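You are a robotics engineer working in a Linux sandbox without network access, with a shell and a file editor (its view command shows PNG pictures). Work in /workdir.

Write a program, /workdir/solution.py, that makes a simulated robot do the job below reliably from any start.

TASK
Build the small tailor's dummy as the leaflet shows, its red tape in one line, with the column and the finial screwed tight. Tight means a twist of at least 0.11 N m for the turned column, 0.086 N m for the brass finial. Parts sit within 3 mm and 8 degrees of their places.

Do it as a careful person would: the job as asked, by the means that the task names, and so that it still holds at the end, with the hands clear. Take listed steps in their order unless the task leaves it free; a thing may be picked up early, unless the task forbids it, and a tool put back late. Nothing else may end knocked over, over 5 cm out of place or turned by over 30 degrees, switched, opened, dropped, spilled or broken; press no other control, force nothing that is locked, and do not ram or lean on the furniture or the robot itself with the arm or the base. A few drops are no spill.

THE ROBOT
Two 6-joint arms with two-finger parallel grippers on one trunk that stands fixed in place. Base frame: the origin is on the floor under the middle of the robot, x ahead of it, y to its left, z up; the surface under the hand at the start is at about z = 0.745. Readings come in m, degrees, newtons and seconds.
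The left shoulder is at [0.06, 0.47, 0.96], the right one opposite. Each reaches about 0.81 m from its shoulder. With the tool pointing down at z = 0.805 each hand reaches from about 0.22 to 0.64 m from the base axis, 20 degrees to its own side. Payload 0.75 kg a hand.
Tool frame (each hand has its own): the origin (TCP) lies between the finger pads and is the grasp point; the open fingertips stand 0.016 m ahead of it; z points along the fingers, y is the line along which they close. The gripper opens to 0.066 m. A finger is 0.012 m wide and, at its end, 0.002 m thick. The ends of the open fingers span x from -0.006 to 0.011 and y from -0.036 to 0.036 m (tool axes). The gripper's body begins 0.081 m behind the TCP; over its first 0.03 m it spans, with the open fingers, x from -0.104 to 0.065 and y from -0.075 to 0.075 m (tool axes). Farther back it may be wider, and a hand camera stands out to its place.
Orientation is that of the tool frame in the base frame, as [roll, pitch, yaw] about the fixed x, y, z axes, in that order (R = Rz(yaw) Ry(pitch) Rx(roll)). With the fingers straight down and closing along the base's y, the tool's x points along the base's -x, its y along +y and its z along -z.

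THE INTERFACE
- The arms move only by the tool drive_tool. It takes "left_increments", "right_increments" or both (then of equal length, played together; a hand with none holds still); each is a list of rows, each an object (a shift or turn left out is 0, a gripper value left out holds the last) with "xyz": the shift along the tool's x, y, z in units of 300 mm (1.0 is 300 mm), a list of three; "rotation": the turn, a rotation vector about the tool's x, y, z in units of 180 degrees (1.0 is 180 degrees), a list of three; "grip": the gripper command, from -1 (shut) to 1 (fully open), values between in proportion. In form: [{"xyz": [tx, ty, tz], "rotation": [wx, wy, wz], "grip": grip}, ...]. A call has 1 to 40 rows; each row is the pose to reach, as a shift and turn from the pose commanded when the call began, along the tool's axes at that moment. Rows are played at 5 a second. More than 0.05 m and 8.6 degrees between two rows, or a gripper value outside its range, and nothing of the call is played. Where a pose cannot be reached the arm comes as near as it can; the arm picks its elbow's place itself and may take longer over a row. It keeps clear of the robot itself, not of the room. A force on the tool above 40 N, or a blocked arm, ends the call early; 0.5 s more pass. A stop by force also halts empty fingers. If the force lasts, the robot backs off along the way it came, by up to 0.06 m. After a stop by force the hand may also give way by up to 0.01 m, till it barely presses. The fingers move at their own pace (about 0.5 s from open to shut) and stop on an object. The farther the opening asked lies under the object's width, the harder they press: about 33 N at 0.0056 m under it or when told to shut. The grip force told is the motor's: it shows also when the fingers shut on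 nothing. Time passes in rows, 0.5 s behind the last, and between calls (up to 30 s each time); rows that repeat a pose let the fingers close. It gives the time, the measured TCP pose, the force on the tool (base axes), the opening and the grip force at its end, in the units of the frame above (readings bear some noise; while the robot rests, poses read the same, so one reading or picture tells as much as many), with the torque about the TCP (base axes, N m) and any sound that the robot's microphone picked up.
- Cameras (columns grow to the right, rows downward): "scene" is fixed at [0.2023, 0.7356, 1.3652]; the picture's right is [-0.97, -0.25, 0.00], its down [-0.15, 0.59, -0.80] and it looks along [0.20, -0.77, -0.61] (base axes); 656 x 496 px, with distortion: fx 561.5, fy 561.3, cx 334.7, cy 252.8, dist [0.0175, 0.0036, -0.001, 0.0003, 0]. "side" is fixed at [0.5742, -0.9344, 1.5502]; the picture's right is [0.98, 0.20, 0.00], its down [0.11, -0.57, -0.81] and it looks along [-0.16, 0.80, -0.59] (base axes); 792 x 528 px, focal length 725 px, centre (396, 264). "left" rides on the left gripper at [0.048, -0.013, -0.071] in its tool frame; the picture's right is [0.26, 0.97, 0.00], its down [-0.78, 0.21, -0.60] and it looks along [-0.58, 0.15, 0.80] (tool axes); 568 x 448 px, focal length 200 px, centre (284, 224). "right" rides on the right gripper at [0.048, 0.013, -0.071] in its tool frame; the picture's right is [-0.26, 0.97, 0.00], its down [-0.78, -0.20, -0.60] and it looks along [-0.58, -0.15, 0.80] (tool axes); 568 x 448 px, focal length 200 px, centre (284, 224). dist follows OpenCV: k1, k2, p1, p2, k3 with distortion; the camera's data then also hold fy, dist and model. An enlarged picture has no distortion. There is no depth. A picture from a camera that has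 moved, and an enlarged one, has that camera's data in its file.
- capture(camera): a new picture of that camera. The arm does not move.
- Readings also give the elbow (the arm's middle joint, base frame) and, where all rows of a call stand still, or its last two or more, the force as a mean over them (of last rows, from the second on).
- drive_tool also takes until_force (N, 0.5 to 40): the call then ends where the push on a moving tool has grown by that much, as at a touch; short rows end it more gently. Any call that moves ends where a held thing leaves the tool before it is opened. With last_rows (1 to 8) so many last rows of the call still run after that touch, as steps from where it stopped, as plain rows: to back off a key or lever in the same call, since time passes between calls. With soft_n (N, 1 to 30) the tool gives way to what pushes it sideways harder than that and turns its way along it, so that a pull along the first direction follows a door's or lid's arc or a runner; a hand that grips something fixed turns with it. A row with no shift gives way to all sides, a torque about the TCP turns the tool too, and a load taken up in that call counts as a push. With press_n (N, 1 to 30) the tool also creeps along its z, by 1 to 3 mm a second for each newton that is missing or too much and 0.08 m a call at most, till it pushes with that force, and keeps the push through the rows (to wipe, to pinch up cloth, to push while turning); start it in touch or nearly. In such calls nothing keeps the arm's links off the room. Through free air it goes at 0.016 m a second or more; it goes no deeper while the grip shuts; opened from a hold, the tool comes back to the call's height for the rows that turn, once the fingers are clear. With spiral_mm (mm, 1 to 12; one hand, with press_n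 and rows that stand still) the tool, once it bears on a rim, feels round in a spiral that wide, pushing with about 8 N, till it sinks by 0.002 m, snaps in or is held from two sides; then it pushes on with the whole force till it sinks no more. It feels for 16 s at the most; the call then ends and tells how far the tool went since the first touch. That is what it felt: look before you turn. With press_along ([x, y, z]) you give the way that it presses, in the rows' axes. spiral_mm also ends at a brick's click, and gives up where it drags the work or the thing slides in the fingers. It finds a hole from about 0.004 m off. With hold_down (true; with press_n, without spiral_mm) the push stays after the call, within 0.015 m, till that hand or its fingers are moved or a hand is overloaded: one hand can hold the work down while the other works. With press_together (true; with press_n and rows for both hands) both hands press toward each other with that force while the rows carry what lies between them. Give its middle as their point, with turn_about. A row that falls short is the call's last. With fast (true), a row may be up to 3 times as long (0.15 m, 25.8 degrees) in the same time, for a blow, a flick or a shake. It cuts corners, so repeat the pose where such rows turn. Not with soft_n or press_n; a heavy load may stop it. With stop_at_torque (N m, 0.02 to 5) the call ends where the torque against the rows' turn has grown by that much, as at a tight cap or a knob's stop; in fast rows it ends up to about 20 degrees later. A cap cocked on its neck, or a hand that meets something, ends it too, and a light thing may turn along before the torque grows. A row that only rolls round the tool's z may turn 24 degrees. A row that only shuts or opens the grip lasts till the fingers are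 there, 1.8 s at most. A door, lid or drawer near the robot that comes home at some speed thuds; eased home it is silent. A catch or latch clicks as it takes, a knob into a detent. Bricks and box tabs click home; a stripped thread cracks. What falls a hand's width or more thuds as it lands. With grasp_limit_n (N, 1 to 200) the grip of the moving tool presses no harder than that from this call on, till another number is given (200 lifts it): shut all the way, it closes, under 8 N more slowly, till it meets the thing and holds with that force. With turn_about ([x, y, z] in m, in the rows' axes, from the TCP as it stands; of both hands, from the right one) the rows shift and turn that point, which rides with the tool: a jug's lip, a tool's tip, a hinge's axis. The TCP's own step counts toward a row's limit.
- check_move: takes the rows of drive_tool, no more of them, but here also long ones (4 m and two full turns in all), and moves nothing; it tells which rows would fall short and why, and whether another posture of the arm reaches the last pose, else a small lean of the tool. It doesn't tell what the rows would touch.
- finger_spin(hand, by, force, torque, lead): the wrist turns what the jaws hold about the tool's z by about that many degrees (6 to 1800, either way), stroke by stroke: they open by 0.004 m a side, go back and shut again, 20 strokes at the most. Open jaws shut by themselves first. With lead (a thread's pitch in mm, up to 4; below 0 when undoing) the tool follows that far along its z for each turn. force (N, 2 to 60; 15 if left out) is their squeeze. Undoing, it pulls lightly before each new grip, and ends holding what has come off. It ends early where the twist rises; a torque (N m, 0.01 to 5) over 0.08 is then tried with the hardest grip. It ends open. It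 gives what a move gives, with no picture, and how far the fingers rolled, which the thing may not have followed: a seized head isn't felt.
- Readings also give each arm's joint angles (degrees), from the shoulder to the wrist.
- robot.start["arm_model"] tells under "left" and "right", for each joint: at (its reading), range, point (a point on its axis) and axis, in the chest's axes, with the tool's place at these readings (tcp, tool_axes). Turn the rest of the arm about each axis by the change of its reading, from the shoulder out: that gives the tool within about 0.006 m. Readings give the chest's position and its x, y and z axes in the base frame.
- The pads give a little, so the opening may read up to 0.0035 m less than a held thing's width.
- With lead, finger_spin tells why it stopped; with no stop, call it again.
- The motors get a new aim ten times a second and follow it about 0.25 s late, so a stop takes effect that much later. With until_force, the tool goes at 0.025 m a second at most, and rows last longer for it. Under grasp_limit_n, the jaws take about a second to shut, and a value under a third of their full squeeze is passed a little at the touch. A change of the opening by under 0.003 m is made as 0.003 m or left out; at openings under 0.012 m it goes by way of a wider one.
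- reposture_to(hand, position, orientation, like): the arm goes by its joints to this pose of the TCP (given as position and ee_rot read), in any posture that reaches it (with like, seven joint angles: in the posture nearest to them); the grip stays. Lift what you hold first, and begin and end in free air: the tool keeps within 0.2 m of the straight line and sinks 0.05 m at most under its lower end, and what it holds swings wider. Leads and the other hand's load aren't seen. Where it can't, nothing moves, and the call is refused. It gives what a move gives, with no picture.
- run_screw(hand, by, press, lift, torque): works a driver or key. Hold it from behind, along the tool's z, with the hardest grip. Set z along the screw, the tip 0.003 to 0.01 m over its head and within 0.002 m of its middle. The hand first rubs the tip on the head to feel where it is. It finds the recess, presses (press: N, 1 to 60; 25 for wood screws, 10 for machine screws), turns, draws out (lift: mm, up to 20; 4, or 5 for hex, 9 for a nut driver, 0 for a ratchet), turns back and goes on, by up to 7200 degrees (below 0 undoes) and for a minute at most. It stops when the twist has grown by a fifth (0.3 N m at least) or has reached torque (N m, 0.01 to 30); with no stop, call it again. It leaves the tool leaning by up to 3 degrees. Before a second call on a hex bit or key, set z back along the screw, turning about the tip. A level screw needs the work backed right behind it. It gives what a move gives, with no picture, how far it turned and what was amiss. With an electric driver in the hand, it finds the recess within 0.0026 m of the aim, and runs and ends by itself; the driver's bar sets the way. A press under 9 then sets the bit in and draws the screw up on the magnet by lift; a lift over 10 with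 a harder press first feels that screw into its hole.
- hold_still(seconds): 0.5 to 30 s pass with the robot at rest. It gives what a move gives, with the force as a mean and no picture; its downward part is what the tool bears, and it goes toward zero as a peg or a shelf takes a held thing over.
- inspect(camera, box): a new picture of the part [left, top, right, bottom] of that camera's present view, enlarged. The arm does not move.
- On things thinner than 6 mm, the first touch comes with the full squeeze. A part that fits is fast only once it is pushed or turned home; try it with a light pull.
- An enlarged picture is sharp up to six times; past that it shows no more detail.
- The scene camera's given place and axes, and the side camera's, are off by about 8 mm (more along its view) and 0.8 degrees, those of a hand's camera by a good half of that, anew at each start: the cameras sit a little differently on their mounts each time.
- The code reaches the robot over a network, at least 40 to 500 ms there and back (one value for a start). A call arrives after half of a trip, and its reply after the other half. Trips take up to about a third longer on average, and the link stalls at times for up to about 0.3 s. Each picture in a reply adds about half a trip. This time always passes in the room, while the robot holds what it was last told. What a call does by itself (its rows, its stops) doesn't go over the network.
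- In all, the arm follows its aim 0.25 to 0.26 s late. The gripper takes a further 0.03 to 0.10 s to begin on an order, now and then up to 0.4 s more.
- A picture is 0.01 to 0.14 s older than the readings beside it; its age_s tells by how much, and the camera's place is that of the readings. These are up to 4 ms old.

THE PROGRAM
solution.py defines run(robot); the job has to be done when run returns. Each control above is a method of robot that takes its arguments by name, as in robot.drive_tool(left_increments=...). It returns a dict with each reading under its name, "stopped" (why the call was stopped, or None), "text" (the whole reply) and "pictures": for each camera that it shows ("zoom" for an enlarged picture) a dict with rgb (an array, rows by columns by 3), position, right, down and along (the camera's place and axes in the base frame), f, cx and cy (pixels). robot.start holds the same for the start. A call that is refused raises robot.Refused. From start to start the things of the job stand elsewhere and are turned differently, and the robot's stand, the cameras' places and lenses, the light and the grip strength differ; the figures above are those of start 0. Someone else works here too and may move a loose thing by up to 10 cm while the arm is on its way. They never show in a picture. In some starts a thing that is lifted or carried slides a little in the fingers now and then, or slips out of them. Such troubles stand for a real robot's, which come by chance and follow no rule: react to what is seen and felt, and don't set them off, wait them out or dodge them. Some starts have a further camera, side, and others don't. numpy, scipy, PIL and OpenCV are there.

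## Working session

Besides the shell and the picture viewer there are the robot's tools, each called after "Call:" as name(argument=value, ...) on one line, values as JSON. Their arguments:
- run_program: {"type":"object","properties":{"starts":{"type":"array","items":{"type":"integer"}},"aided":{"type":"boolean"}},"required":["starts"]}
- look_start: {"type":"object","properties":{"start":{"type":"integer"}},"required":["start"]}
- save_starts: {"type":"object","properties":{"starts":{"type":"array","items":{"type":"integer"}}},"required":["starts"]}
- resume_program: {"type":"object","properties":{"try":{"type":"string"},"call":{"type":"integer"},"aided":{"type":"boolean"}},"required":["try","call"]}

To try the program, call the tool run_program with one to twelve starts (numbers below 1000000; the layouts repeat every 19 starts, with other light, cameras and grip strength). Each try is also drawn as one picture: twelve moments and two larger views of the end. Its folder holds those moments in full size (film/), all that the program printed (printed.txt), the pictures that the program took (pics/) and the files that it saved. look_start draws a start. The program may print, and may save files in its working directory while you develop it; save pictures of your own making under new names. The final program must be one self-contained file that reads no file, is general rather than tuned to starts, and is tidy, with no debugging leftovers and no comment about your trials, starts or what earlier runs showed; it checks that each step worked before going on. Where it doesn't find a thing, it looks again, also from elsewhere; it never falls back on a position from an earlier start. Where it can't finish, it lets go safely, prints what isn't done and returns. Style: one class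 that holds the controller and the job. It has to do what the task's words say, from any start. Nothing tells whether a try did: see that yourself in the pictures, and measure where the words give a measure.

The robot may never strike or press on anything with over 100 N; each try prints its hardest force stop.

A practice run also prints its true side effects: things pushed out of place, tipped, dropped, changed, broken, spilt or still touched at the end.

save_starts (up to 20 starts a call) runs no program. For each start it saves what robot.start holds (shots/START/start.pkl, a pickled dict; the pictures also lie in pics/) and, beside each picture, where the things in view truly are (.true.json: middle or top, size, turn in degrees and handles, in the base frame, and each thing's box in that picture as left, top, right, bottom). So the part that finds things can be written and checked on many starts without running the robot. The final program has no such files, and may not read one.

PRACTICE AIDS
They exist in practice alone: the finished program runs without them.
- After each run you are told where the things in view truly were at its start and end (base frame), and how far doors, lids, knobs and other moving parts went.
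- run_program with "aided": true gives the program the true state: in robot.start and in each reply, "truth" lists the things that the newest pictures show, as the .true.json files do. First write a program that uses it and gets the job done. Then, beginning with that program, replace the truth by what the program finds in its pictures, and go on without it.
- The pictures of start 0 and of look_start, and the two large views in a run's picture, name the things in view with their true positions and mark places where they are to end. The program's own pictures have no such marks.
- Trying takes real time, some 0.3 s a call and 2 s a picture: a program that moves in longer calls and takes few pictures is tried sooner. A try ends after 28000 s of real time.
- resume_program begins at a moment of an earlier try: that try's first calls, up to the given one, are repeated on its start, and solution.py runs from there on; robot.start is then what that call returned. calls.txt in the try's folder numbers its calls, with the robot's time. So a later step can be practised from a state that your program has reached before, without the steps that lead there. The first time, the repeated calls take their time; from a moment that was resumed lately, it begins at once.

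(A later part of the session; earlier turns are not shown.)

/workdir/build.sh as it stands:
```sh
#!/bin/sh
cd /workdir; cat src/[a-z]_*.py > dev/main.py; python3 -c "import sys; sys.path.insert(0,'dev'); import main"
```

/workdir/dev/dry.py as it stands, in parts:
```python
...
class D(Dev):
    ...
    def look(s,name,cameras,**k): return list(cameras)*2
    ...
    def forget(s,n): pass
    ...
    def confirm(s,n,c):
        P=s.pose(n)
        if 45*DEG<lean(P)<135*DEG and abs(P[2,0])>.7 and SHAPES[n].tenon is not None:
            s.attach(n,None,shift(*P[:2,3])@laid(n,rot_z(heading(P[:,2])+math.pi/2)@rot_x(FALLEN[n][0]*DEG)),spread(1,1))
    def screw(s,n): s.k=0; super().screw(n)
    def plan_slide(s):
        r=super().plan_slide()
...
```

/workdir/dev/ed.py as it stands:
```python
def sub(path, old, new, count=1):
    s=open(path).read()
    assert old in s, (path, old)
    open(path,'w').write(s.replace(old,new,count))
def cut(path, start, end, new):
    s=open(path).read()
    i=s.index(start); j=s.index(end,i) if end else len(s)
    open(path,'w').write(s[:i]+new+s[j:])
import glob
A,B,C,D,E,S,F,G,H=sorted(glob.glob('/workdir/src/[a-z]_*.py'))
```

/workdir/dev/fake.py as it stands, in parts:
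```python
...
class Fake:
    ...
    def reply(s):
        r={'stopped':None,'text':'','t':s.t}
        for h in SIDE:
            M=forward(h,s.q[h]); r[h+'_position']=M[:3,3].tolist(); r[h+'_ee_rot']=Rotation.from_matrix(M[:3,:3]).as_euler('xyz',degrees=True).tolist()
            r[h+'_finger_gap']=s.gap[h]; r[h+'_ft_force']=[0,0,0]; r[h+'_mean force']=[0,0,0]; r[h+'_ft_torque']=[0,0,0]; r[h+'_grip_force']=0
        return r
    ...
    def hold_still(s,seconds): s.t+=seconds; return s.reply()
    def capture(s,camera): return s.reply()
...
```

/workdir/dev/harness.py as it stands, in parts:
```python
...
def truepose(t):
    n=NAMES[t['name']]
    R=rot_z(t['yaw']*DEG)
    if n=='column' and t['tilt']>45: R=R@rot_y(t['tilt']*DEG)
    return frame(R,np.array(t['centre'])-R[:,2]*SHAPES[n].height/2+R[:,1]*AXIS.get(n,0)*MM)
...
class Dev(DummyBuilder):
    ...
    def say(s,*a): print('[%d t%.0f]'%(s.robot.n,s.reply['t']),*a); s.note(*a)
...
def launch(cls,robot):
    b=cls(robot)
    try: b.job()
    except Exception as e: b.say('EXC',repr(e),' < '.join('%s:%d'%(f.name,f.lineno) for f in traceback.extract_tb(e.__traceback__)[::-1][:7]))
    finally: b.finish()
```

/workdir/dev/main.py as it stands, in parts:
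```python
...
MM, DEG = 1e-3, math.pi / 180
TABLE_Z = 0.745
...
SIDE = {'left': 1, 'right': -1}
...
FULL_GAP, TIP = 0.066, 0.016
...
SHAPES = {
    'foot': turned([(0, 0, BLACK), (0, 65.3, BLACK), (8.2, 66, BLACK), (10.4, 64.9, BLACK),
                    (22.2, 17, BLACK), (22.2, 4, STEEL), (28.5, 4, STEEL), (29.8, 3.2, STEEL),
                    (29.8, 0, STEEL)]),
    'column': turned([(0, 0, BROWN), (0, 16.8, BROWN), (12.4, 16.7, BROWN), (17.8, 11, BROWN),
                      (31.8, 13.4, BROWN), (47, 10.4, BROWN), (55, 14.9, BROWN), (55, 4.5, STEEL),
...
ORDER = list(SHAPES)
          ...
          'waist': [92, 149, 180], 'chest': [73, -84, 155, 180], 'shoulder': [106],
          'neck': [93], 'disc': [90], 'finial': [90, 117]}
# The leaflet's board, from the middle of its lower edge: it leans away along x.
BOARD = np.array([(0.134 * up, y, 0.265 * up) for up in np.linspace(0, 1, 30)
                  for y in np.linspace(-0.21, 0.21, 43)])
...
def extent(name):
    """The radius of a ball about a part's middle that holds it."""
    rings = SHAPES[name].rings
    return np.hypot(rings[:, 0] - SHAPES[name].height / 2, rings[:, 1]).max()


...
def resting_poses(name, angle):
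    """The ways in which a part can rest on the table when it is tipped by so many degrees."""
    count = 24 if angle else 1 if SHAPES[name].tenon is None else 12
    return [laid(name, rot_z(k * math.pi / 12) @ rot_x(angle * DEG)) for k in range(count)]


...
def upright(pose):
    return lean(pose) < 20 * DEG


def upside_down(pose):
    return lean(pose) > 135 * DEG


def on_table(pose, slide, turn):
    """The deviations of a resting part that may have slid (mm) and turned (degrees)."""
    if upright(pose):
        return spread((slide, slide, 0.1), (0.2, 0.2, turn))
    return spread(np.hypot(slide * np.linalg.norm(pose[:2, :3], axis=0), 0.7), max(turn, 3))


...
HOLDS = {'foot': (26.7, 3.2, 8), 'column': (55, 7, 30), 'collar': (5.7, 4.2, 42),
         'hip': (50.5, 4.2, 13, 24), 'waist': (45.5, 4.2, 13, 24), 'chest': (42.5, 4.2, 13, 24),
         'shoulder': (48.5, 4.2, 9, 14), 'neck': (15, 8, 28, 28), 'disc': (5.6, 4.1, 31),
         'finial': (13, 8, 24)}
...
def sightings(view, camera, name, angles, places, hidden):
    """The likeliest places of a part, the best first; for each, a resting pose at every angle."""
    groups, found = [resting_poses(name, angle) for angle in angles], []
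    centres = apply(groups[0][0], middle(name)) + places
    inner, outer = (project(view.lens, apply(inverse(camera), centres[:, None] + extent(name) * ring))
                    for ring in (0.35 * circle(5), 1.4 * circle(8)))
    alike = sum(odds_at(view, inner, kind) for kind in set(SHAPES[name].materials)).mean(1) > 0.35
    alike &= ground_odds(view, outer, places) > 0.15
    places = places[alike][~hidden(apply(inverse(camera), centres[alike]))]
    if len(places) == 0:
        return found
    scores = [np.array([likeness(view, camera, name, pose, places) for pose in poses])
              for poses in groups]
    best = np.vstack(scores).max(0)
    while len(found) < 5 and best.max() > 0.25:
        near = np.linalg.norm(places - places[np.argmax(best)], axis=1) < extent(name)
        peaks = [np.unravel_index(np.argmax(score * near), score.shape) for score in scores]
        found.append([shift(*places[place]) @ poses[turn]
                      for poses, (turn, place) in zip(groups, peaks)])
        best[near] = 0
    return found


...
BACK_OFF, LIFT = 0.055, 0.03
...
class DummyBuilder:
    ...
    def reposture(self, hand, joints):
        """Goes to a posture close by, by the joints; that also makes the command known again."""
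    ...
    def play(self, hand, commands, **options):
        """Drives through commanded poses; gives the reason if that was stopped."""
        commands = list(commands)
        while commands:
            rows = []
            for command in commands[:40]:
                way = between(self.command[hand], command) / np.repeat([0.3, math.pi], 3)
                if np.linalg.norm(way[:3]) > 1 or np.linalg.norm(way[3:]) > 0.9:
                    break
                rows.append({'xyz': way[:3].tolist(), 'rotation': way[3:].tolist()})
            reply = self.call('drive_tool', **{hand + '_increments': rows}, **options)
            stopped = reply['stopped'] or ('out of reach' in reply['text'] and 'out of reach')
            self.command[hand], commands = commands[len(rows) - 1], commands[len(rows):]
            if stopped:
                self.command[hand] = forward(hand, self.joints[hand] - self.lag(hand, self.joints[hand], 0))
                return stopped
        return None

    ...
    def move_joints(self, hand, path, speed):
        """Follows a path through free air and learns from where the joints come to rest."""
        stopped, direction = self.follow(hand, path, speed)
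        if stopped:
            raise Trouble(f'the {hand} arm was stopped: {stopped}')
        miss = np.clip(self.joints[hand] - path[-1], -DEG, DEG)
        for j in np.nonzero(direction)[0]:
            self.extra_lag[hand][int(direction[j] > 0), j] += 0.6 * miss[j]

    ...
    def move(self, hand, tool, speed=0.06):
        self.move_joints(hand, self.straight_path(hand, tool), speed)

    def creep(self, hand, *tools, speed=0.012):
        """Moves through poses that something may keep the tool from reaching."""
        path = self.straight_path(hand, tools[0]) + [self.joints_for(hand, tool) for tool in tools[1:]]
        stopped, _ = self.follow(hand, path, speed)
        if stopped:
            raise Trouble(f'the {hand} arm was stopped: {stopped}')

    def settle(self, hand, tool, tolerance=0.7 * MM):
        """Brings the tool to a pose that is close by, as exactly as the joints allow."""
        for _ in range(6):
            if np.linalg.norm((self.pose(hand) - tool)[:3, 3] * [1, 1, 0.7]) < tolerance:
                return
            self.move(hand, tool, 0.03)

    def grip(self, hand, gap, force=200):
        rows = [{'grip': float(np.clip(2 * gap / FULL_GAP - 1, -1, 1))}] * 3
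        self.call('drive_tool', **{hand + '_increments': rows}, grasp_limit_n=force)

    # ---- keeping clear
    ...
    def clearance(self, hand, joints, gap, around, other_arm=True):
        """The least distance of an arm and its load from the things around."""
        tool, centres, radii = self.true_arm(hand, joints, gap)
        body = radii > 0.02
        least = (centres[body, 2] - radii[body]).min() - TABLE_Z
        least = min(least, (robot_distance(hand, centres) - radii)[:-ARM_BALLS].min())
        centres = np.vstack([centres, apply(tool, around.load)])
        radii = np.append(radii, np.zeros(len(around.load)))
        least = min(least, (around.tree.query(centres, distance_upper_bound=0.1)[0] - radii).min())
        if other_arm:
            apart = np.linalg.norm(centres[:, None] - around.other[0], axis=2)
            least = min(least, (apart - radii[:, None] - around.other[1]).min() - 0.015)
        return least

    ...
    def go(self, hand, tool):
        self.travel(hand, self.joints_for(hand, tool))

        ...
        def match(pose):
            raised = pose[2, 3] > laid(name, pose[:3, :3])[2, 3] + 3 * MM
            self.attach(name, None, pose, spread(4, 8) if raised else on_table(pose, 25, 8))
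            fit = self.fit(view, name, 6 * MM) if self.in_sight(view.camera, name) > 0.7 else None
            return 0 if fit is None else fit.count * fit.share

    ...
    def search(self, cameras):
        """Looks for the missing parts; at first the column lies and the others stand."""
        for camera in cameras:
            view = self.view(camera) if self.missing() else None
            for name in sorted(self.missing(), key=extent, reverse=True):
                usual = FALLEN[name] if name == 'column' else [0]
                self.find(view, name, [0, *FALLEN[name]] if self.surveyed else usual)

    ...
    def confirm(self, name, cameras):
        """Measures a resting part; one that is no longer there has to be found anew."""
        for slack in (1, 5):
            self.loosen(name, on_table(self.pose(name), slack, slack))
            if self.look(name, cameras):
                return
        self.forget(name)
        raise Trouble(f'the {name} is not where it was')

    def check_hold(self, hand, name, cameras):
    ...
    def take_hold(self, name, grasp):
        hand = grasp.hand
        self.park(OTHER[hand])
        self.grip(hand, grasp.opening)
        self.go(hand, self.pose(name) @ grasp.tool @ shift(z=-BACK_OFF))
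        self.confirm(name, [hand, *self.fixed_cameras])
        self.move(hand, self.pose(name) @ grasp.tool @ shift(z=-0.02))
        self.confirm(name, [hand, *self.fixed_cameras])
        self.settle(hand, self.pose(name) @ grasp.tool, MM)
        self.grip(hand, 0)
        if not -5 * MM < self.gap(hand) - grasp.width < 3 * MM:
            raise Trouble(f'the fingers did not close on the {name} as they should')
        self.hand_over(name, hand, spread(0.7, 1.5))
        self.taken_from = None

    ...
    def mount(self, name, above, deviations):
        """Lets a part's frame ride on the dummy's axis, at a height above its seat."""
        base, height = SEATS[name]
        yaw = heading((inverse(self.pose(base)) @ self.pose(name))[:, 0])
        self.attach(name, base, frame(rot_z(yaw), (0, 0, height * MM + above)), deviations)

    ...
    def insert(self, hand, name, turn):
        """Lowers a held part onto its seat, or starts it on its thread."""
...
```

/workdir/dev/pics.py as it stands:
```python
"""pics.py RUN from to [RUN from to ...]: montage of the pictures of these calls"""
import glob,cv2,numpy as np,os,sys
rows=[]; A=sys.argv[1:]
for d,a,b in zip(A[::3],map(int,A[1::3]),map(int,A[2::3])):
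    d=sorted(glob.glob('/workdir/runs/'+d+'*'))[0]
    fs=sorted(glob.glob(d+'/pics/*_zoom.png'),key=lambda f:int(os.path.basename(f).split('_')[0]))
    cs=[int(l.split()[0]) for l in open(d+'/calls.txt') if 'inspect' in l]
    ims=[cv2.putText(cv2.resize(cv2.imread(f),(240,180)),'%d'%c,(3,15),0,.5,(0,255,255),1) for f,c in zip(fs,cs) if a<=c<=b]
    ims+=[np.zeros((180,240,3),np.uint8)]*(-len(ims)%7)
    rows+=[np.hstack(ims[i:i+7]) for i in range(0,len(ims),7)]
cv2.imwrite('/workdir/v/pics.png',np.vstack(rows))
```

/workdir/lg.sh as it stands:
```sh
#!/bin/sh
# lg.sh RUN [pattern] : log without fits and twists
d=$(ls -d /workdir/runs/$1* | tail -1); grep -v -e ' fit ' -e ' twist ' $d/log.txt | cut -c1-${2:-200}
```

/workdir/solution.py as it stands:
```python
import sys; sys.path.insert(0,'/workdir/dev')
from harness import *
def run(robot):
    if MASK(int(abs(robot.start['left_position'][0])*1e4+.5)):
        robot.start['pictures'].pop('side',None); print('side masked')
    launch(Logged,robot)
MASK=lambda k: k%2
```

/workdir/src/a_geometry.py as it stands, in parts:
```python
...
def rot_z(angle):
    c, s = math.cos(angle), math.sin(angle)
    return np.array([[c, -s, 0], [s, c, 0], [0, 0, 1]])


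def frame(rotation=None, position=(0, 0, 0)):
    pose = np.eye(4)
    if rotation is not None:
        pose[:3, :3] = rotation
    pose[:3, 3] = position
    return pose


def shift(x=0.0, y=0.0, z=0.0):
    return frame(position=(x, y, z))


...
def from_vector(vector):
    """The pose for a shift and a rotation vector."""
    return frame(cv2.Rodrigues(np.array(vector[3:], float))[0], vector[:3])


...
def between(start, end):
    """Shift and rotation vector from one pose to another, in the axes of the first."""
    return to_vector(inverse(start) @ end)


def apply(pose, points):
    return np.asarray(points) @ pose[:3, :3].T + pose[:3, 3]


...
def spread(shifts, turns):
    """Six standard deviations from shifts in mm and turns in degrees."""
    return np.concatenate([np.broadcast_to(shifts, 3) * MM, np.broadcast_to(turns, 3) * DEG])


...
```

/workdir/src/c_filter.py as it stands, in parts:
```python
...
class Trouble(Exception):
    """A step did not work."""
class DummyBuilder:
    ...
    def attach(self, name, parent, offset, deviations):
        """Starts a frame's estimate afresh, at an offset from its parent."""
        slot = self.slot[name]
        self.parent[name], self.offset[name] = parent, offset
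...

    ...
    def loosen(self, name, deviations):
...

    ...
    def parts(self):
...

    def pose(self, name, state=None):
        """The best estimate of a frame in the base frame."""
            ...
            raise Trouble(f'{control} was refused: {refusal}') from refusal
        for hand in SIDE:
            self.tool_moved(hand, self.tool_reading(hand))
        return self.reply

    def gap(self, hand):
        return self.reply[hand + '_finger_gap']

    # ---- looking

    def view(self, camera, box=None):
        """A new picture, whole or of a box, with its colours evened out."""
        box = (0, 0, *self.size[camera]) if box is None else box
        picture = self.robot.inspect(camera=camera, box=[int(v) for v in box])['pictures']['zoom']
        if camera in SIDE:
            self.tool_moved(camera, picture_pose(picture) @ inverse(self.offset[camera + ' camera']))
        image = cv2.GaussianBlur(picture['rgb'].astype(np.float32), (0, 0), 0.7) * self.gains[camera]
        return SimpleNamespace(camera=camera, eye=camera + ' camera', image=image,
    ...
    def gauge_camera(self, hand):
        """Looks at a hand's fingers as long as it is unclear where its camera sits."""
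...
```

View /workdir/v/m.png

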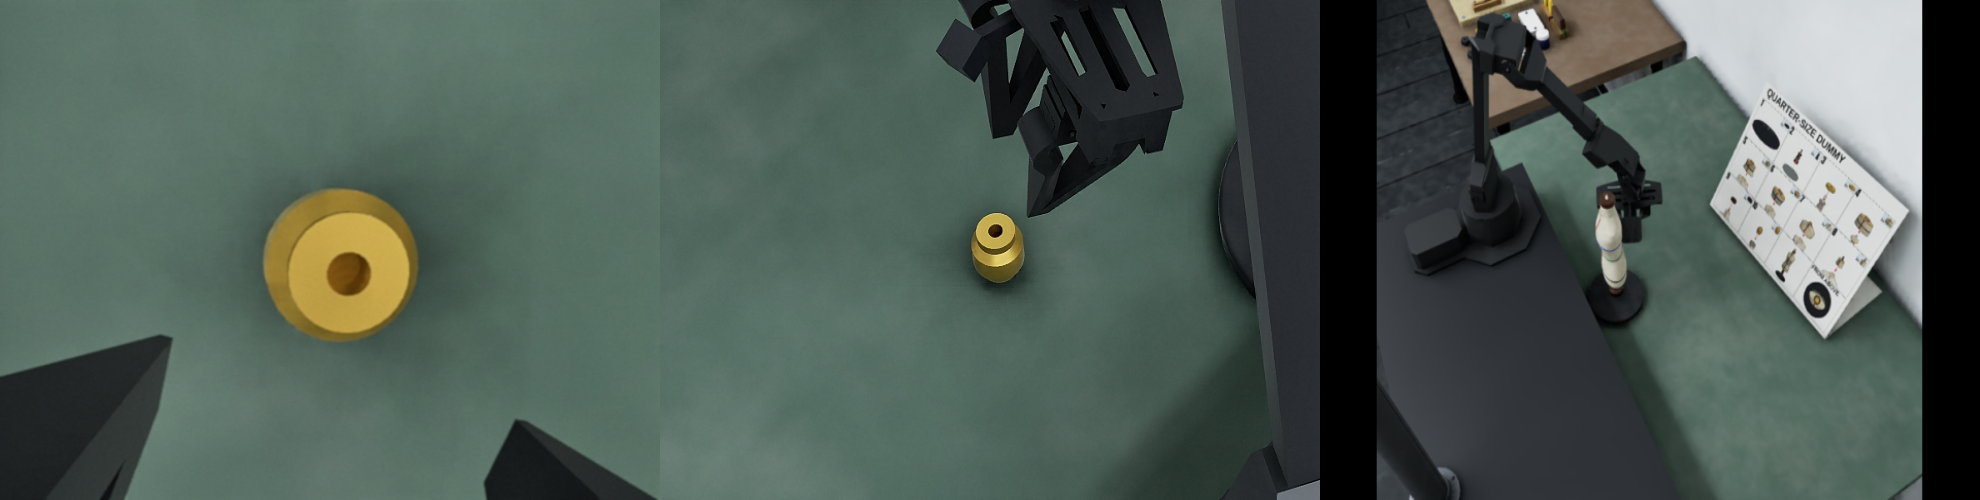

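```bash
cd /workdir; awk '/^\[10[6-9] /{p=1} /^\[13[0-9] /{p=0} p' runs/036_start23/log.txt | cut -c1-170; awk '/^12[0-5] /{p=1} /^126 /{p=0} p' runs/036_start23/texts.txt | grep -e '^12[0-9] ' -e left_joint -e left_pos -e left_ee -e left_ft_f -e left_fing; echo; awk '/^\[14[0-9] /{p=1} /^\[16[0-9] /{p=0} p' runs/036_start16/log.txt | cut -c1-170; python3 dev/pics.py 036_start23 107 135 036_start16 140 165
```

```text
[106 t75] survey foot(0.7,2.1,-0.1,0,0) column(1.4,1.6,-0.2,0.6,-0) collar(0.3,1.5,0,0,0) hip(2.3,1.8,0.5,-0.3,0) waist(-0.9,2.4,0,0.6,0) chest(2.2,0.8,0.5,-0.2,0) should
[106 t75] survey neck(1,1.2,-0,-8.4,0)* leaflet (-4,4,-0) cpu 26
[107 t75] misfit column aside 139.4 above -4.4 lean 93.0 turn 0.0 column(1.4,1.6,-0.2,0.6,-0) column [0.527, -0.097, 0.761] yaw -112.0 tilt 93 []
[107 t75] take left 0 collar(0.3,1.5,0,0,0) collar [0.314, 0.168, 0.75] yaw 79.0 tilt 0
[114 t88]      fit 107 left collar n 108 share 0.85 sur 1.0 collar(0.3,1.5,0,0,0)
[115 t88]      fit 108 scene collar n 55 share 0.79 sur 0.1 collar(0,2.1,0,0,0)
[116 t88]      fit 109 side collar n 40 share 0.56 sur 0.7 collar(0.2,2.1,0,0,0)
[118 t90]      fit 110 left collar n 101 share 0.77 sur 0.3 collar(0.2,2.2,0,0,0)
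[119 t90]      fit 111 scene collar n 48 share 0.75 sur 0.2 collar(0.2,2.3,0,0,0.1)
[120 t90]      fit 112 side collar n 19 share 0.51 sur 0.2 collar(0.3,2.3,0,0,0.1)
[125 t96] STOPPED stopped in row 3 (left hand): the force on the tool passed its limit at 41 N (the readings are from after the stop); the commanded pose is now the measu
[125 t97] recover Trouble('the left arm was stopped: stopped in row 3 (left hand): the force on the tool passed its limit at 41 N (the readings are from after the stop); 
120 inspect {'camera': 'side', 'box': [311, 126, 443, 214]}
121 drive_tool {'left_increments': 6}
left_position: [0.3164, 0.1644, 0.7621]
left_ee_rot: [-179.0, 1.1, 134.9]
left_ft_force: [-4.5, 5.4, 14.1]
left_finger_gap: 0.0597
left_joint angles: [49.6, 29.8, 0.0, 109.9, 1.4, 39.1, 3.3]
122 drive_tool {'left_increments': 3}
left_position: [0.3164, 0.1644, 0.7621]
left_ee_rot: [-179.0, 1.1, 134.9]
left_ft_force: [-5.4, 7.7, 19.3]
left_finger_gap: 0.0597
left_joint angles: [49.6, 29.8, 0.0, 109.9, 1.5, 39.1, 3.2]
123 drive_tool {'left_increments': 3}
left_position: [0.3165, 0.1643, 0.762]
left_ee_rot: [-178.8, 1.2, 134.8]
left_ft_force: [-5.9, 10.9, 24.8]
left_finger_gap: 0.0597
left_joint angles: [49.5, 29.8, 0.0, 109.9, 1.7, 39.0, 2.9]
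124 drive_tool {'left_increments': 3}
left_position: [0.3166, 0.1643, 0.7619]
left_ee_rot: [-178.9, 1.2, 134.8]
left_ft_force: [-10.6, 14.9, 31.6]
left_finger_gap: 0.0597
left_joint angles: [49.5, 29.8, 0.0, 109.9, 1.7, 39.0, 2.9]
125 drive_tool {'left_increments': 3}
left_position: [0.3165, 0.1644, 0.7621]
left_ee_rot: [-178.8, 1.1, 134.6]
left_ft_force: [-0.5, 0.4, 1.2]
left_finger_gap: 0.0599
left_joint angles: [49.4, 29.8, 0.0, 109.9, 1.8, 39.1, 2.6]

[141 t146]      fit 80 left column n 10 share 0.17 sur 0.2 column(9.3,-1.7,-3.3,0,-21.9)
[142 t146]      fit 81 scene column None column(9.3,-1.7,-3.3,0,-21.9)
[143 t146]      fit 82 left column n 12 share 0.20 sur 0.3 column(9.2,-1.7,-3.3,0,-21.9)
[144 t146]      fit 83 scene column n 8 share 0.22 sur 2.1 column(9.2,-1.7,-3.3,0,-21.9)
[145 t146]      fit 84 left column n 13 share 0.21 sur 0.1 column(9.2,-1.8,-3.2,0,-21.9)
[146 t146]      fit 85 scene column n 13 share 0.59 sur 2.4 column(9.2,-1.8,-3.2,0,-21.9)
[146 t146] check_hold column(9.9,-2.8,-2.7,0,-21.9) -> column(9.2,-1.8,-3.2,0,-21.9) moved (0,0,0,-0,0,0) gap 8.4
[148 t150] creep left 1 (-0.9,0.2,7.6) -> (1,-0.3,1.9) [-3.4, 1.3, 4.2]
[151 t154]      fit 86 left column n 9 share 0.12 sur 0.4 column(25,-10,0,0,0)
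[152 t154]      fit 87 scene column None column(25,-10,0,0,0)
[153 t154]      fit 88 left column n 8 share 0.13 sur 0.4 column(25,-10,0,0,0)
[154 t154]      fit 89 scene column None column(25,-10,0,0,0)
[154 t154] forget column(25,-10,0,0,0) confirm
[154 t154] recover Trouble('the column is not where it was') confirm:1653 < put:1703 < relay:1711 < prepare:1738
```

View /workdir/v/pics.png

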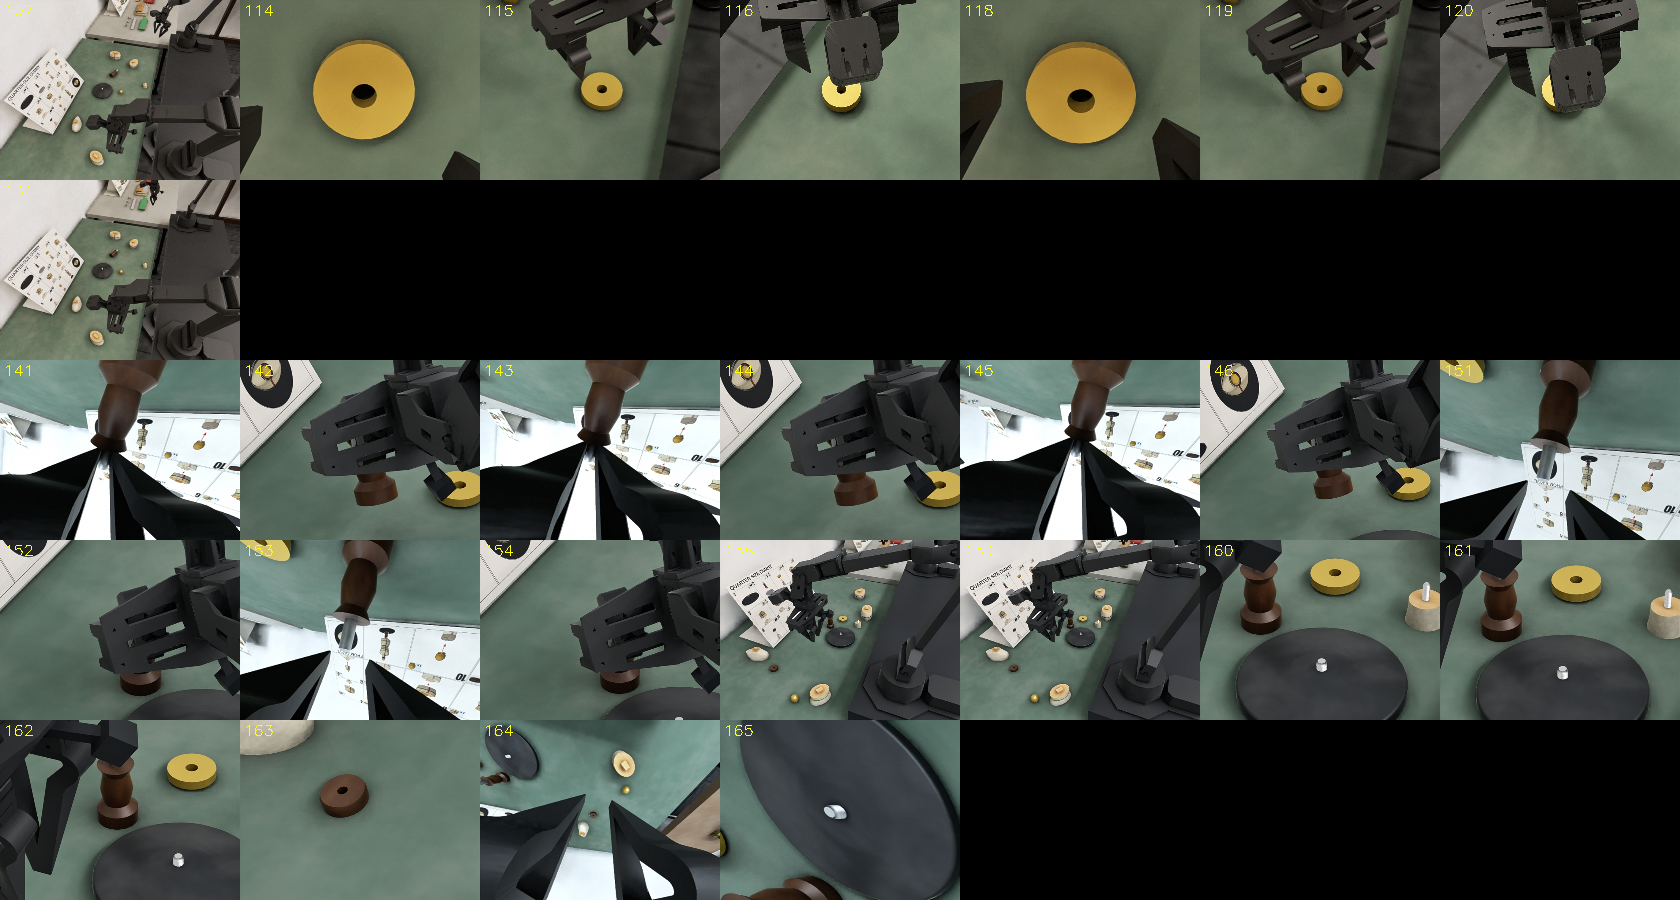

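```bash
cd /workdir; python3 - <<'E'
import glob,re,numpy as np
n=0
for f in sorted(glob.glob('runs/03[156]_start*/log.txt')):
    L=open(f).read().split('\n'); ok=0
    for l in L:
        m=re.search(r'check_hold (\w+)\((.*?)\) -> \w+\((.*?)\) moved \((.*?)\)',l)
        if m:
            n+=1; a=np.array(m[2].split(','),float); b=np.array(m[3].split(','),float); mv=np.array(m[4].split(','),float)
            if abs(b[4])>4 or abs(a[4])>6 or np.abs(mv[:3]).max()>4.5 or (abs(b[3])>4 and m[1] in 'hip waist chest shoulder'): print(f[5:16],l[:150])
print(n)
F=[]
for f in sorted(glob.glob('runs/03[56]_start*/texts.txt')):
    for blk in re.split(r'\n(?=\d+ \w+ \{)',open(f).read()):
        m=re.match(r"\d+ drive_tool \{'(\w+)_increments': (\d+)\}",blk)
        if m:
            g=re.search(m[1]+r'_ft_force: \[(.*)\]',blk); gap=re.search(m[1]+r'_grip_force: (.*)',blk)
            if g: F.append((np.linalg.norm(np.array(g[1].split(','),float)),float(gap[1])))
F=np.array(F); e=[0,4,6,8,10,12,14,16,20,25,30,99]; print(e); print(np.histogram(F[F[:,1]<5,0],e)[0],np.histogram(F[F[:,1]>5,0],e)[0])
E
```

```text
031_start16 [200 t206] check_hold chest(-1.9,2.6,6.6,0.4,-3.9) -> chest(-0.4,2.6,0.5,0.3,0.2) moved (3.5,0.3,-6.5,0.2,-4,0.1) gap 11.8
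031_start17 [138 t124] check_hold column(3.7,-7.4,-0.9,0,-10.5) -> column(-0.6,-3.5,-0.2,0,-1) moved (-0.2,11.1,1.4,10,0.4,-2.1) gap 8.4
035_start14 [988 t1189] check_hold finial(1.2,5.3,-9.7,0,-5.5) -> finial(1.3,5.6,-9.8,0,-5.6) moved (0,-0,0,0,0,0) gap 20.2
035_start14 [1058 t1256] check_hold disc(-2.5,8.2,-22.4,0,-0.8) -> disc(-4.2,2,-19.8,0,3.6) moved (-1.1,-5.8,2.1,4.4,-1.9,0) gap 29.3
035_start14 [1083 t1281] check_hold disc(-4.4,0.1,-20.1,0,-4) -> disc(1.7,6,-1,0,0.6) moved (6.7,5.4,18.4,-4.5,-0.9,-0.1) gap 29.3
035_start16 [159 t156] check_hold column(4.1,-5,-0.6,0,-13.8) -> column(4.1,-3.8,-1.5,0,-13.8) moved (0,-0,0,-0,0,-0) gap 8.4
035_start23 [434 t422] check_hold column(-2.2,6.4,-6.4,0,-3.6) -> column(-1.6,3.9,-0.3,0,-0.9) moved (-2.6,0.4,5.6,3.1,1.6,1.4) gap 24.6
036_start16 [146 t146] check_hold column(9.9,-2.8,-2.7,0,-21.9) -> column(9.2,-1.8,-3.2,0,-21.9) moved (0,0,0,-0,0,0) gap 8.4
036_start23 [651 t671] check_hold hip(-2,0.2,7.3,-0.4,0.1) -> hip(-1.7,0.7,0.7,-0.1,0.4) moved (-0,-0,-5.5,-0.2,0.2,0.3) gap 12.2
036_start8/ [916 t1294] check_hold finial(-0.8,-1.6,5.7,41,-178.8) -> finial(-1,-0,5.6,56,-178.1) moved (0.4,0.7,0.8,-0.1,0.6,-0) gap 23.1
696
[0, 4, 6, 8, 10, 12, 14, 16, 20, 25, 30, 99]
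[3415  213   16    7    5    3    6    8    2    3    4] [3734  426  122   71   42    8    7    9    1    1    3]
```

```bash
cd /workdir; ./lg.sh 036_start14 200 | awk '/^\[15[0-9] /{p=1} /^\[25[0-9] /{p=0} p'; awk '/^18[6-9] /{p=1} /^191 /{p=0} p' runs/036_start14/texts.txt | grep -e '^1[89][0-9] ' -e right_joint -e right_pos -e right_ee -e right_ft_f -e right_fing
```

```text
[150 t155] put done disc(-0.3,3.6,-0.3,0,0) disc [0.27, 0.217, 0.75] yaw 153.0 tilt 0
[151 t155] misfit column aside 225.0 above -22.2 lean 0.0 turn 0.0 column(0.9,4.5,0,0,0) column [0.269, 0.015, 0.785] yaw -88.0 tilt 0 []
[151 t155] take right -30 foot(1.2,5,-0.1,0,0) foot [0.476, -0.073, 0.76] yaw 65.0 tilt 0
[165 t171] forget foot(-27.7,60.3,-0,0,0.1) confirm
[165 t171] recover Trouble('the foot is not where it was') confirm:1653 < take_hold:1674 < slide_foot:1767
[173 t181] found scene foot(2,5.9,-0.1,0,0) 
[173 t181] misfit column aside 276.1 above -22.2 lean 0.0 turn 0.0 column(1,4.6,0,0,0) column [0.269, 0.015, 0.785] yaw -88.0 tilt 0 []
[173 t181] take right -30 foot(2,5.9,-0.1,0,0) foot [0.505, -0.128, 0.76] yaw 67.0 tilt 0
[187 t200] held gap 7.2 foot(2.2,5,-0,0,0) foot [0.505, -0.127, 0.76] yaw 67.0 tilt 0
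[189 t214] creep right 1 (171.6,-248.7,-1) -> (42.8,-27.1,-4.2) [4.1, -10.6, -2.1]
[190 t214] REFUSED drive_tool row 1 steps farther than a row can; nothing moved
[190 t214] recover Trouble('drive_tool was refused: row 1 steps farther than a row can; nothing moved') call:931 < play:1120 < follow:1146 < creep:1173
[197 t226] misfit column aside 134.5 above -19.1 lean 0.0 turn 0.0 column(1,4.6,-0,0,0) column [0.269, 0.015, 0.785] yaw -88.0 tilt 0 []
[197 t226] take left 0 foot(6.7,1.7,-3.2,0,1.5) foot [0.372, 0.097, 0.76] yaw 64.0 tilt 0
[210 t245] held gap 7.2 foot(1.8,3.9,-1.2,0,0.8) foot [0.372, 0.097, 0.76] yaw 64.0 tilt 0
[211 t248] creep left 1 (34.3,-37.6,-1) -> (3.8,-2.1,-1.8) [5.7, -6.6, -4.5]
[212 t249] creep left 1 (0,0,0) -> (0,0.1,0) [1.0, -1.4, 0.3]
[216 t253] slid foot(1.2,3.4,-0.1,0,0.1) foot [0.344, 0.133, 0.76] yaw 66.0 tilt 0
[217 t253] misfit column aside 139.0 above -22.2 lean 0.0 turn 0.0 column(2.2,3.9,-0,0,0) column [0.269, 0.015, 0.785] yaw -88.0 tilt 0 []
[217 t253] misfit collar aside 330.0 above -77.2 lean 0.0 turn 0.0 collar(0.9,4.1,0,0,0) collar [0.548, 0.392, 0.75] yaw -133.0 tilt 0 []
[217 t253] misfit hip aside 453.0 above -87.2 lean 0.0 turn 0.0 hip(3.4,3.7,0.5,0.1,0) hip [0.452, -0.307, 0.772] yaw -92.0 tilt 0 []
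[217 t253] misfit waist aside 240.9 above -132.2 lean 0.0 turn 117.3 waist(1.3,4.2,-0,0.1,0) waist [0.546, 0.264, 0.77] yaw 2.0 tilt 0 []
[217 t253] misfit chest aside 377.2 above -172.2 lean 0.0 turn 111.9 chest(3.4,3.2,0.5,0.7,0) chest [0.29, -0.243, 0.768] yaw -4.0 tilt 0 []
[217 t253] misfit shoulder aside 109.3 above -209.2 lean 0.0 turn 63.9 shoulder(1.7,3.8,0.5,0.7,0) shoulder [0.377, 0.235, 0.771] yaw -52.0 tilt 0 []
[217 t253] misfit neck aside 246.5 above -252.2 lean 0.0 turn 62.8 neck(2.1,4.7,0,-1.4,0) neck [0.589, 0.115, 0.764] yaw -51.0 tilt 0 []
[217 t253] misfit disc aside 111.7 above -274.2 lean 0.0 turn 0.0 disc(1,2.9,-0.3,0,0) disc [0.27, 0.217, 0.75] yaw 153.0 tilt 0 []
[217 t253] misfit finial aside 181.2 above -283.7 lean 0.0 turn 0.0 finial(1.4,4.7,0.5,0,0) finial [0.517, 0.185, 0.759] yaw 33.0 tilt 0 []
[218 t253] ADD column
[218 t253] misfit column aside 139.0 above -22.2 lean 0.0 turn 0.0 column(2.2,3.9,-0,0,0) column [0.269, 0.015, 0.785] yaw -88.0 tilt 0 []
[218 t253] take left 0 column(2.2,3.9,-0,0,0) column [0.269, 0.015, 0.785] yaw -88.0 tilt 0
[228 t268] held gap 28.2 column(2.3,3.8,-1,0,0.1) column [0.269, 0.015, 0.786] yaw -88.0 tilt 0
[231 t270] check_hold column(2.5,3.6,-0.2,0,0.2) -> column(2.3,3.7,-0.1,0,0.3) moved (-0.1,-0.2,0,0.1,0.2,0) gap 28.2
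[237 t285] watch right True
[243 t285] check_hold column(2.2,3.3,-0.4,0,0.1) -> column(2,3.5,-0.8,0,0.3) moved (0,-0.2,-0.2,-0.3,-0.2,0) gap 28.2
[247 t288] check_hold column(1.5,3.2,-0.9,0,0.3) -> column(1.3,3.3,-1,0,0.3) moved (0.1,-0,0.2,0.1,-0,-0) gap 28.2
186 drive_tool {'right_increments': 3}
right_position: [0.5016, -0.1186, 0.7854]
right_ee_rot: [-174.8, 30.0, -150.1]
right_ft_force: [0.3, 1.1, -0.3]
right_finger_gap: 0.0265
right_joint angles: [42.5, 40.3, 0.0, 89.5, -28.2, 24.4, 37.1]
187 drive_tool {'right_increments': 3, 'grasp_limit_n': 200}
right_position: [0.5013, -0.1194, 0.7851]
right_ee_rot: [-174.5, 30.0, -149.7]
right_ft_force: [2.2, 2.2, 0.1]
right_finger_gap: 0.0072
right_joint angles: [42.5, 40.3, 0.0, 89.7, -29.0, 24.3, 37.5]
188 drive_tool {'right_increments': 40}
right_position: [0.4497, -0.0086, 0.7865]
right_ee_rot: [-171.7, 31.8, -155.4]
right_ft_force: [5.8, -14.3, 1.7]
right_finger_gap: 0.0074
right_joint angles: [57.5, 50.1, 0.0, 70.4, -36.6, 42.6, 59.0]
189 drive_tool {'right_increments': 22}
right_position: [0.3762, 0.0988, 0.7871]
right_ee_rot: [-172.6, 33.2, -154.7]
right_ft_force: [4.1, -10.6, -2.1]
right_finger_gap: 0.0073
right_joint angles: [69.2, 64.2, 0.0, 42.1, -33.3, 58.6, 60.0]
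```

```bash
cd /workdir/dev; python3 - <<'E'
from ed import *
sub(B,"'finial': [90, 117]}","'finial': [90, 117, 180]}")
sub(B,"    count = 24 if angle else 1 if SHAPES[name].tenon is None else 12\n",
      "    count = 24 if angle % 180 else 1 if SHAPES[name].tenon is None else 12\n")
sub(B,'''    if upright(pose):
        height, depth, *widths = HOLDS[name]''','''    if upright(pose) or upside_down(pose) and not part.taped:
        height, depth, *widths = HOLDS[name]''')
sub(B,'''    """The likeliest places of a part, the best first; for each, a resting pose at every angle."""''',
'''    """The likeliest places of a part, the best first, each as some poses to be looked at closely.

    These are the best pose at every angle, or all for the finial, which is too nearly round.
    """''')
cut(B,'''        near = np.linalg.norm(places - places[np.argmax(best)]''','''        best[near] = 0''',
'''        spot = places[np.argmax(best)]
        near = np.linalg.norm(places - spot, axis=1) < extent(name)
        peaks = [np.unravel_index(np.argmax(score * near), score.shape) for score in scores]
        if name == 'finial':
            found.append([shift(*spot) @ pose for poses in groups for pose in poses[::2]])
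        else:
            found.append([shift(*places[i]) @ poses[turn] for poses, (turn, i) in zip(groups, peaks)])
''')
sub(G,'''        """Measures a resting part; one that is no longer there has to be found anew."""
        for slack in (1, 5):
            self.loosen(name, on_table(self.pose(name), slack, slack))
            if self.look(name, cameras):
                return
        self.forget(name)
        raise Trouble(f'the {name} is not where it was')
''','''        """Measures a resting part and gives the cameras that saw it; else it has to be found anew."""
        for slack in (1, 5):
            self.loosen(name, on_table(self.pose(name), slack, slack))
            witnesses = self.look(name, cameras)
            if witnesses:
                return witnesses
        self.forget(name)
        raise Trouble(f'the {name} is not where it was')

    def reconsider(self, name, hand):
        """Checks from close by whether a part rests in another way than it seemed from afar."""
        seeming = self.pose(name)
        self.forget(name)
        self.search([hand])
        if name in self.parts():
            raise Trouble(f'the {name} does not lie as it seemed')
        self.attach(name, None, seeming, on_table(seeming, 3, 3))
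''')
sub(G,'''        self.go(hand, self.pose(name) @ grasp.tool @ shift(z=-BACK_OFF))
        self.confirm(name, [hand, *self.fixed_cameras])
''','''        self.go(hand, self.pose(name) @ grasp.tool @ shift(z=-BACK_OFF))
        if hand not in self.confirm(name, [hand, *self.fixed_cameras]) and name == 'finial':
            self.reconsider(name, hand)
''')
sub(D,'''        commands = list(commands)
''','''        way = between(self.command[hand], commands[0])
        count = math.ceil(max(np.linalg.norm(way[:3]) / 0.035, np.linalg.norm(way[3:]) / 0.145))
        commands = [self.command[hand] @ from_vector(way * i / count) for i in range(1, count)] + commands
''')
sub(D,'''        miss = np.clip(self.joints[hand] - path[-1], -DEG, DEG)
        for j in np.nonzero(direction)[0]:
''','''        miss = np.clip(self.joints[hand] - path[-1], -DEG, DEG) * (not self.touches(hand))
        for j in np.nonzero(direction)[0]:
''')
sub(D,'''            self.move(hand, tool, 0.03)

''','''            self.move(hand, tool, 0.03)
            if self.touches(hand):
                self.creep(hand, self.pose(hand))
                return

''')
sub(D,'''"""Brings the tool to a pose that is close by, as exactly as the joints allow."""''','''"""Brings the tool to a pose that is close by, as exactly as it goes without pushing."""''')
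sub(C,'''    # ---- looking
''','''    def touches(self, hand):
        """Whether a tool meets more force than the joints' friction accounts for."""
        return np.linalg.norm(self.reply[hand + '_ft_force']) > 12

    # ---- looking
''')
sub(E,'''        least = min(least, (around.tree.query(centres, distance_upper_bound=0.1)[0] - radii).min())
''','''        room = around.tree.query(centres, distance_upper_bound=0.1)[0] - radii
        least = min(least, (room - 0.006 * (radii > 0.02)).min())
''')
sub('dry.py','''FALLEN[n][0]*DEG)),spread(1,1))
''','''FALLEN[n][0]*DEG)),spread(1,1))
        return c
''')
E
cd ..; ./build.sh; grep -n "_ft_force" dev/fake.py; export OMP_NUM_THREADS=1 OPENBLAS_NUM_THREADS=1; (python3 dev/dry.py 0 1 2 3 4 5 6 7 8 9 > /tmp/d1.txt &  python3 dev/dry.py 10 11 12 13 14 15 16 17 18 > /tmp/d2.txt; wait); cat /tmp/d1.txt /tmp/d2.txt | grep -v 'is built' | cut -c1-230
```

```text
18:            r[h+'_finger_gap']=s.gap[h]; r[h+'_ft_force']=[0,0,0]; r[h+'_mean force']=[0,0,0]; r[h+'_ft_torque']=[0,0,0]; r[h+'_grip_force']=0
0 6s sim 657 col:r15>(27,0) nec:r-15>(29,-6) fin:l-15>(43,14) col:l0 col:l-15 hip:l15 wai:l0 che:r-30 sho:l0 nec:l0 dis:l0 fin:l0
1 5s sim 665 [y0.8] foo:l-15>(33,12) col:r-30>(27,2) hip:l42>(43,34) col:l0 col:l0 hip:l0 wai:l0 che:r-30 sho:l-15 nec:l0 dis:l-30 fin:l0
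2 5s sim 680 [y1.0] foo:l0>(37,16) col:r30>(31,4) nec:r15>(27,10) col:l0 col:l0 hip:r-42 wai:l0 che:l-30 sho:l0 nec:l0 dis:l-15 fin:l0
3 5s sim 709 col:l-15>(32,1) col:l-30>(29,4) nec:r-42>(43,10) col:l0 col:l0 hip:l-15 wai:l0 che:l-30 sho:l0 nec:l0 dis:l15 fin:l0
4 6s sim 745 col:l0>(27,16) fin:l0>(35,6) [y0.7] foo:l-30>(39,18) col:r-30>(27,4) hip:r-15>(45,4) che:r0>(37,-1) col:l0 col:l0 hip:l-15 wai:l0 che:l-15 sho:l0 nec:l0 dis:l0 fin:l0
5 5s sim 610 col:l15>(37,32) col:l0 col:l-15 hip:r-30 wai:l0 che:l-15 sho:l0 nec:l0 dis:l0 fin:l0
6 6s sim 707 [y1.0] foo:l0>(35,14) col:r15>(27,2) hip:r0>(37,-1) fin:l0>(27,22) col:l0 col:l0 hip:l15 wai:l0 che:r-42 sho:l0 nec:r-42 dis:l0 fin:l0
7 7s sim 754 col:l0>(33,27) [y0.6] foo:l-30>(37,16) col:l15>(49,22) che:r-15>(27,0) nec:l0>(27,10) fin:l30>(37,56) col:l0 col:l0 hip:r-42 wai:l0 che:l0 sho:l0 nec:l0 dis:l0 fin:l0
8 4s sim 637 col:l15>(47,18) col:l0 col:l0 hip:l-30 wai:l0 che:l0 sho:l0 nec:l0 dis:l30 fin:l0
9 6s sim 678 col:l15>(29,8) col:l0>(31,4) col:l-15>(30,4) col:l0 col:l0 hip:l-30 wai:l0 che:l-15 sho:l0 nec:l30 dis:l0 fin:l0
10 6s sim 718 col:l0>(35,30) fin:l0>(49,26) [y0.6] foo:l-30>(39,18) col:l15>(29,12) che:r-15>(45,4) col:l0 col:l0 hip:l0 wai:l0 che:l-15 sho:l0 nec:l0 dis:l0 fin:l0
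11 5s sim 674 [y1.0] foo:l0>(33,21) col:l15>(51,26) fin:l0>(31,6) col:l0 col:l0 hip:l0 wai:l0 che:l-30 sho:l0 nec:l-30 dis:l-15 fin:l0
12 5s sim 687 col:l-30>(41,12) hip:r15>(27,10) col:l0 col:l0 hip:l0 wai:l0 che:l15 sho:l0 nec:l0 dis:l15 fin:l0
13 5s sim 680 col:r-30>(29,4) col:l0>(46,28) col:l-42>(45,26) col:l0 col:l0 hip:r-42 wai:l0 che:l0 sho:l0 nec:l15 dis:l0 fin:l0
14 5s sim 688 col:r15>(27,2) dis:l0>(27,22) [y0.9] foo:r-30>(33,12) col:l0 col:l0 hip:r-30 wai:l0 che:r-30 sho:l-15 nec:l-30 dis:l0 fin:l0
15 5s sim 668 [y1.0] foo:l0>(30,22) col:l15>(47,24) fin:l0>(27,4) col:l0 col:l0 hip:l42 wai:l0 che:l0 sho:l0 nec:l0 dis:l15 fin:l0
16 6s sim 701 col:l0>(39,10) [y1.0] foo:l0>(33,21) col:l-30>(45,16) che:l-54>(49,26) col:l0 col:l0 hip:l0 wai:l0 che:l0 sho:l-15 nec:l30 dis:l0 fin:l0
17 5s sim 647 col:l30>(45,16) nec:l-30>(49,22) fin:l-15>(43,34) col:l0 col:l-15 hip:r-30 wai:l0 che:r-30 sho:l-15 nec:l0 dis:l0 fin:l0
18 5s sim 656 [y1.0] foo:l0>(35,20) col:r15>(31,4) col:l0 col:l0 hip:l-30 wai:l0 che:l0 sho:l0 nec:l0 dis:l30 fin:l0
```

```bash
cd /workdir; cat dev/sol_drop.py; sed -n '868,875p;924,928p' runs/036_start8/calls.txt | cut -c1-150; export OMP_NUM_THREADS=1 OPENBLAS_NUM_THREADS=1; timeout 560 python3 dev/fall.py 12 2>&1 | tail -22 | cut -c1-220
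```

```text
import sys; sys.path.insert(0,'/workdir/dev')
from harness import *
class Drop(Logged):
    def job(s):
        rng=np.random.default_rng(int(abs(s.reply['left_position'][0])*1e4))
        s.survey(); s.site=s.pose('foot')[:2,3]
        for name in list(rng.permutation(ORDER[1:]))+list(rng.permutation(ORDER[1:])):
            try:
                if name not in s.parent: continue
                good=s.good_grasps(name,s.surroundings(BUILDER,ignore=[name]))
                if not good: s.say('no grasp',s.tr(name)); continue
                g=good[0]; h=g.hand; was=upright(s.pose(name)); s.pick(name,g)
                spots=s.free_spots(name,0.06) or s.free_spots(name,0.03)
                height=rng.choice([.06,.12,.2,.28]); P=s.pose(name).copy(); P[:3,3]=spots[0]+[0,0,height]
                goal=s.joints_for(h,s.tool_for(name,P))
                if not in_range(goal): goal=s.raised(h,s.joints[h],s.pose(h)[2,3]+height,1)
                s.travel(h,goal)
                a=rng.uniform(0,6.28); v=np.array([math.cos(a),math.sin(a),0])*.02; R=s.command[h][:3,:3]; p0=apply(s.pose(name),middle(name))
                rows=[{'xyz':(R.T@v*(k+1)/.3).tolist(),'grip':-1 if k<1 else min(1,2*(g.width+.012)/.066-1)} for k in range(5)]
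                s.call('drive_tool',**{h+'_increments':rows}); s.forget(name); s.reposture(h,s.joints[h]); s.call('hold_still',seconds=4); s.park(h)
                for c in s.fixed_cameras: s.robot.capture(camera=c)
                t=s.robot.truth[name]; fresh=s.robot.n-s.robot.age[name]<2
                s.keep_track()
                s.say('DROP',name,'up' if was else 'lying','h %.2f'%(p0[2]-TABLE_Z),'moved %.2f'%math.dist(p0[:2]+2.5*v[:2],t['centre'][:2]),t['centre'],'tilt',t['tilt'],'' if fresh else 'STALE','found' if name in s.parent else 'MISSING',s.err(name))
            except Trouble as e:
                s.say('trouble',name,e); s.clear_hands(); s.keep_track()
    def forget(s,n): DummyBuilder.forget(s,n)
def run(robot): launch(Drop,robot)
868 1243.0 s inspect
869 1244.4 s reposture_to
870 1246.4 s drive_tool
871 1247.5 s reposture_to
872 1251.6 s drive_tool
873 1252.0 s inspect
874 1252.5 s inspect
875 1253.4 s inspect
924 1307.4 s inspect
925 1308.0 s inspect
926 1308.6 s inspect
927 1309.1 s inspect
928 1311.0 s drive_tool
7 4 column 93 FAIL [ 0.21 -0.22] -82 NUDGE>(20,-12) NUDGE>(20,-6) NUDGE>(20,0) NUDGE>(20,5) NUDGE>(20,11) NUDGE>(20,17) NUDGE>(20,23) NUDGE>(20,29) 5.4
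10 1 neck 0 TROUBLE no clear way for the left arm [0.35 0.1 ] 109 nec:l15>(33,8) 0.7
11 4 disc 0 FAIL [ 0.62 -0.03] 34 NONUDGE 0.8
11 8 collar 0 FAIL [0.61 0.01] 150 NONUDGE 0.5
13 4 column 93 FAIL [ 0.58 -0.02] -100 NONUDGE 0.8
13 6 neck 0 FAIL [ 0.64 -0.08] 94 NONUDGE 0.7
15 11 column 93 FAIL [0.57 0.01] 110 NONUDGE 0.5
17 11 neck 93 FAIL [ 0.62 -0.03] 106 NONUDGE 0.9
18 2 neck 93 FAIL [0.27 0.22] 169 NONUDGE 1.3
219 of 228 max time 5.4 mean moves 1.912280701754386
```

```bash
cd /workdir; cat > dev/sol_resume.py <<'E'
import sys; sys.path.insert(0,'/workdir/dev')
from harness import *
class Wrap:
    def __init__(s,r,start): s.r=r; s.start=start
    def __getattr__(s,n): return getattr(s.r,n)
class Resumed(Logged):
    def job(s):
        for hand in SIDE:
            s.reposture(hand,s.joints[hand])
            for gap in (0.02,FULL_GAP): s.grip(hand,gap); s.gauge_camera(hand)
        T=s.robot.truth; t=s.robot.other['leaflet']
        s.leaflet=apply(frame(rot_z((t['yaw']+90)*DEG),[*t['centre'][:2],TABLE_Z])@shift(x=-.0965),BOARD)
        s.attach('foot',None,truepose(T['foot']),spread((5,5,.1),(.2,.2,1))); s.built=['foot']; s.site=s.pose('foot')[:2,3]; s.look('foot',s.fixed_cameras)
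        for n in ORDER[1:]:
            if n not in T or math.dist(T[n]['centre'][:2],T['foot']['centre'][:2])>.012: break
            s.attach(n,None,truepose(T[n]),spread(1,1)); s.mount(n,0,spread((.35,.35,.2),(.2,.2,1))); s.built.append(n); s.look(n,s.fixed_cameras)
        s.surveyed=True; s.say('resumed with',s.built); s.run()
def run(robot):
    start=dict(robot.hold_still(seconds=.5)); pics={}; truth=[]
    for c in ('scene','side','left','right'):
        try: r=robot.capture(camera=c)
        except robot.Refused: continue
        pics[c]=r['pictures'][c]; truth+=r['truth']
    start['pictures']=pics; start['truth']=truth
    launch(Resumed,Wrap(robot,start))
E
cp dev/sol_resume.py solution.py; sed -n '940,946p' runs/036_start8/calls.txt
```

```text
940 1324.3 s inspect
941 1326.2 s drive_tool
942 1328.6 s drive_tool
943 1329.7 s reposture_to
944 1332.8 s drive_tool
945 1333.2 s inspect
946 1333.7 s inspect
```

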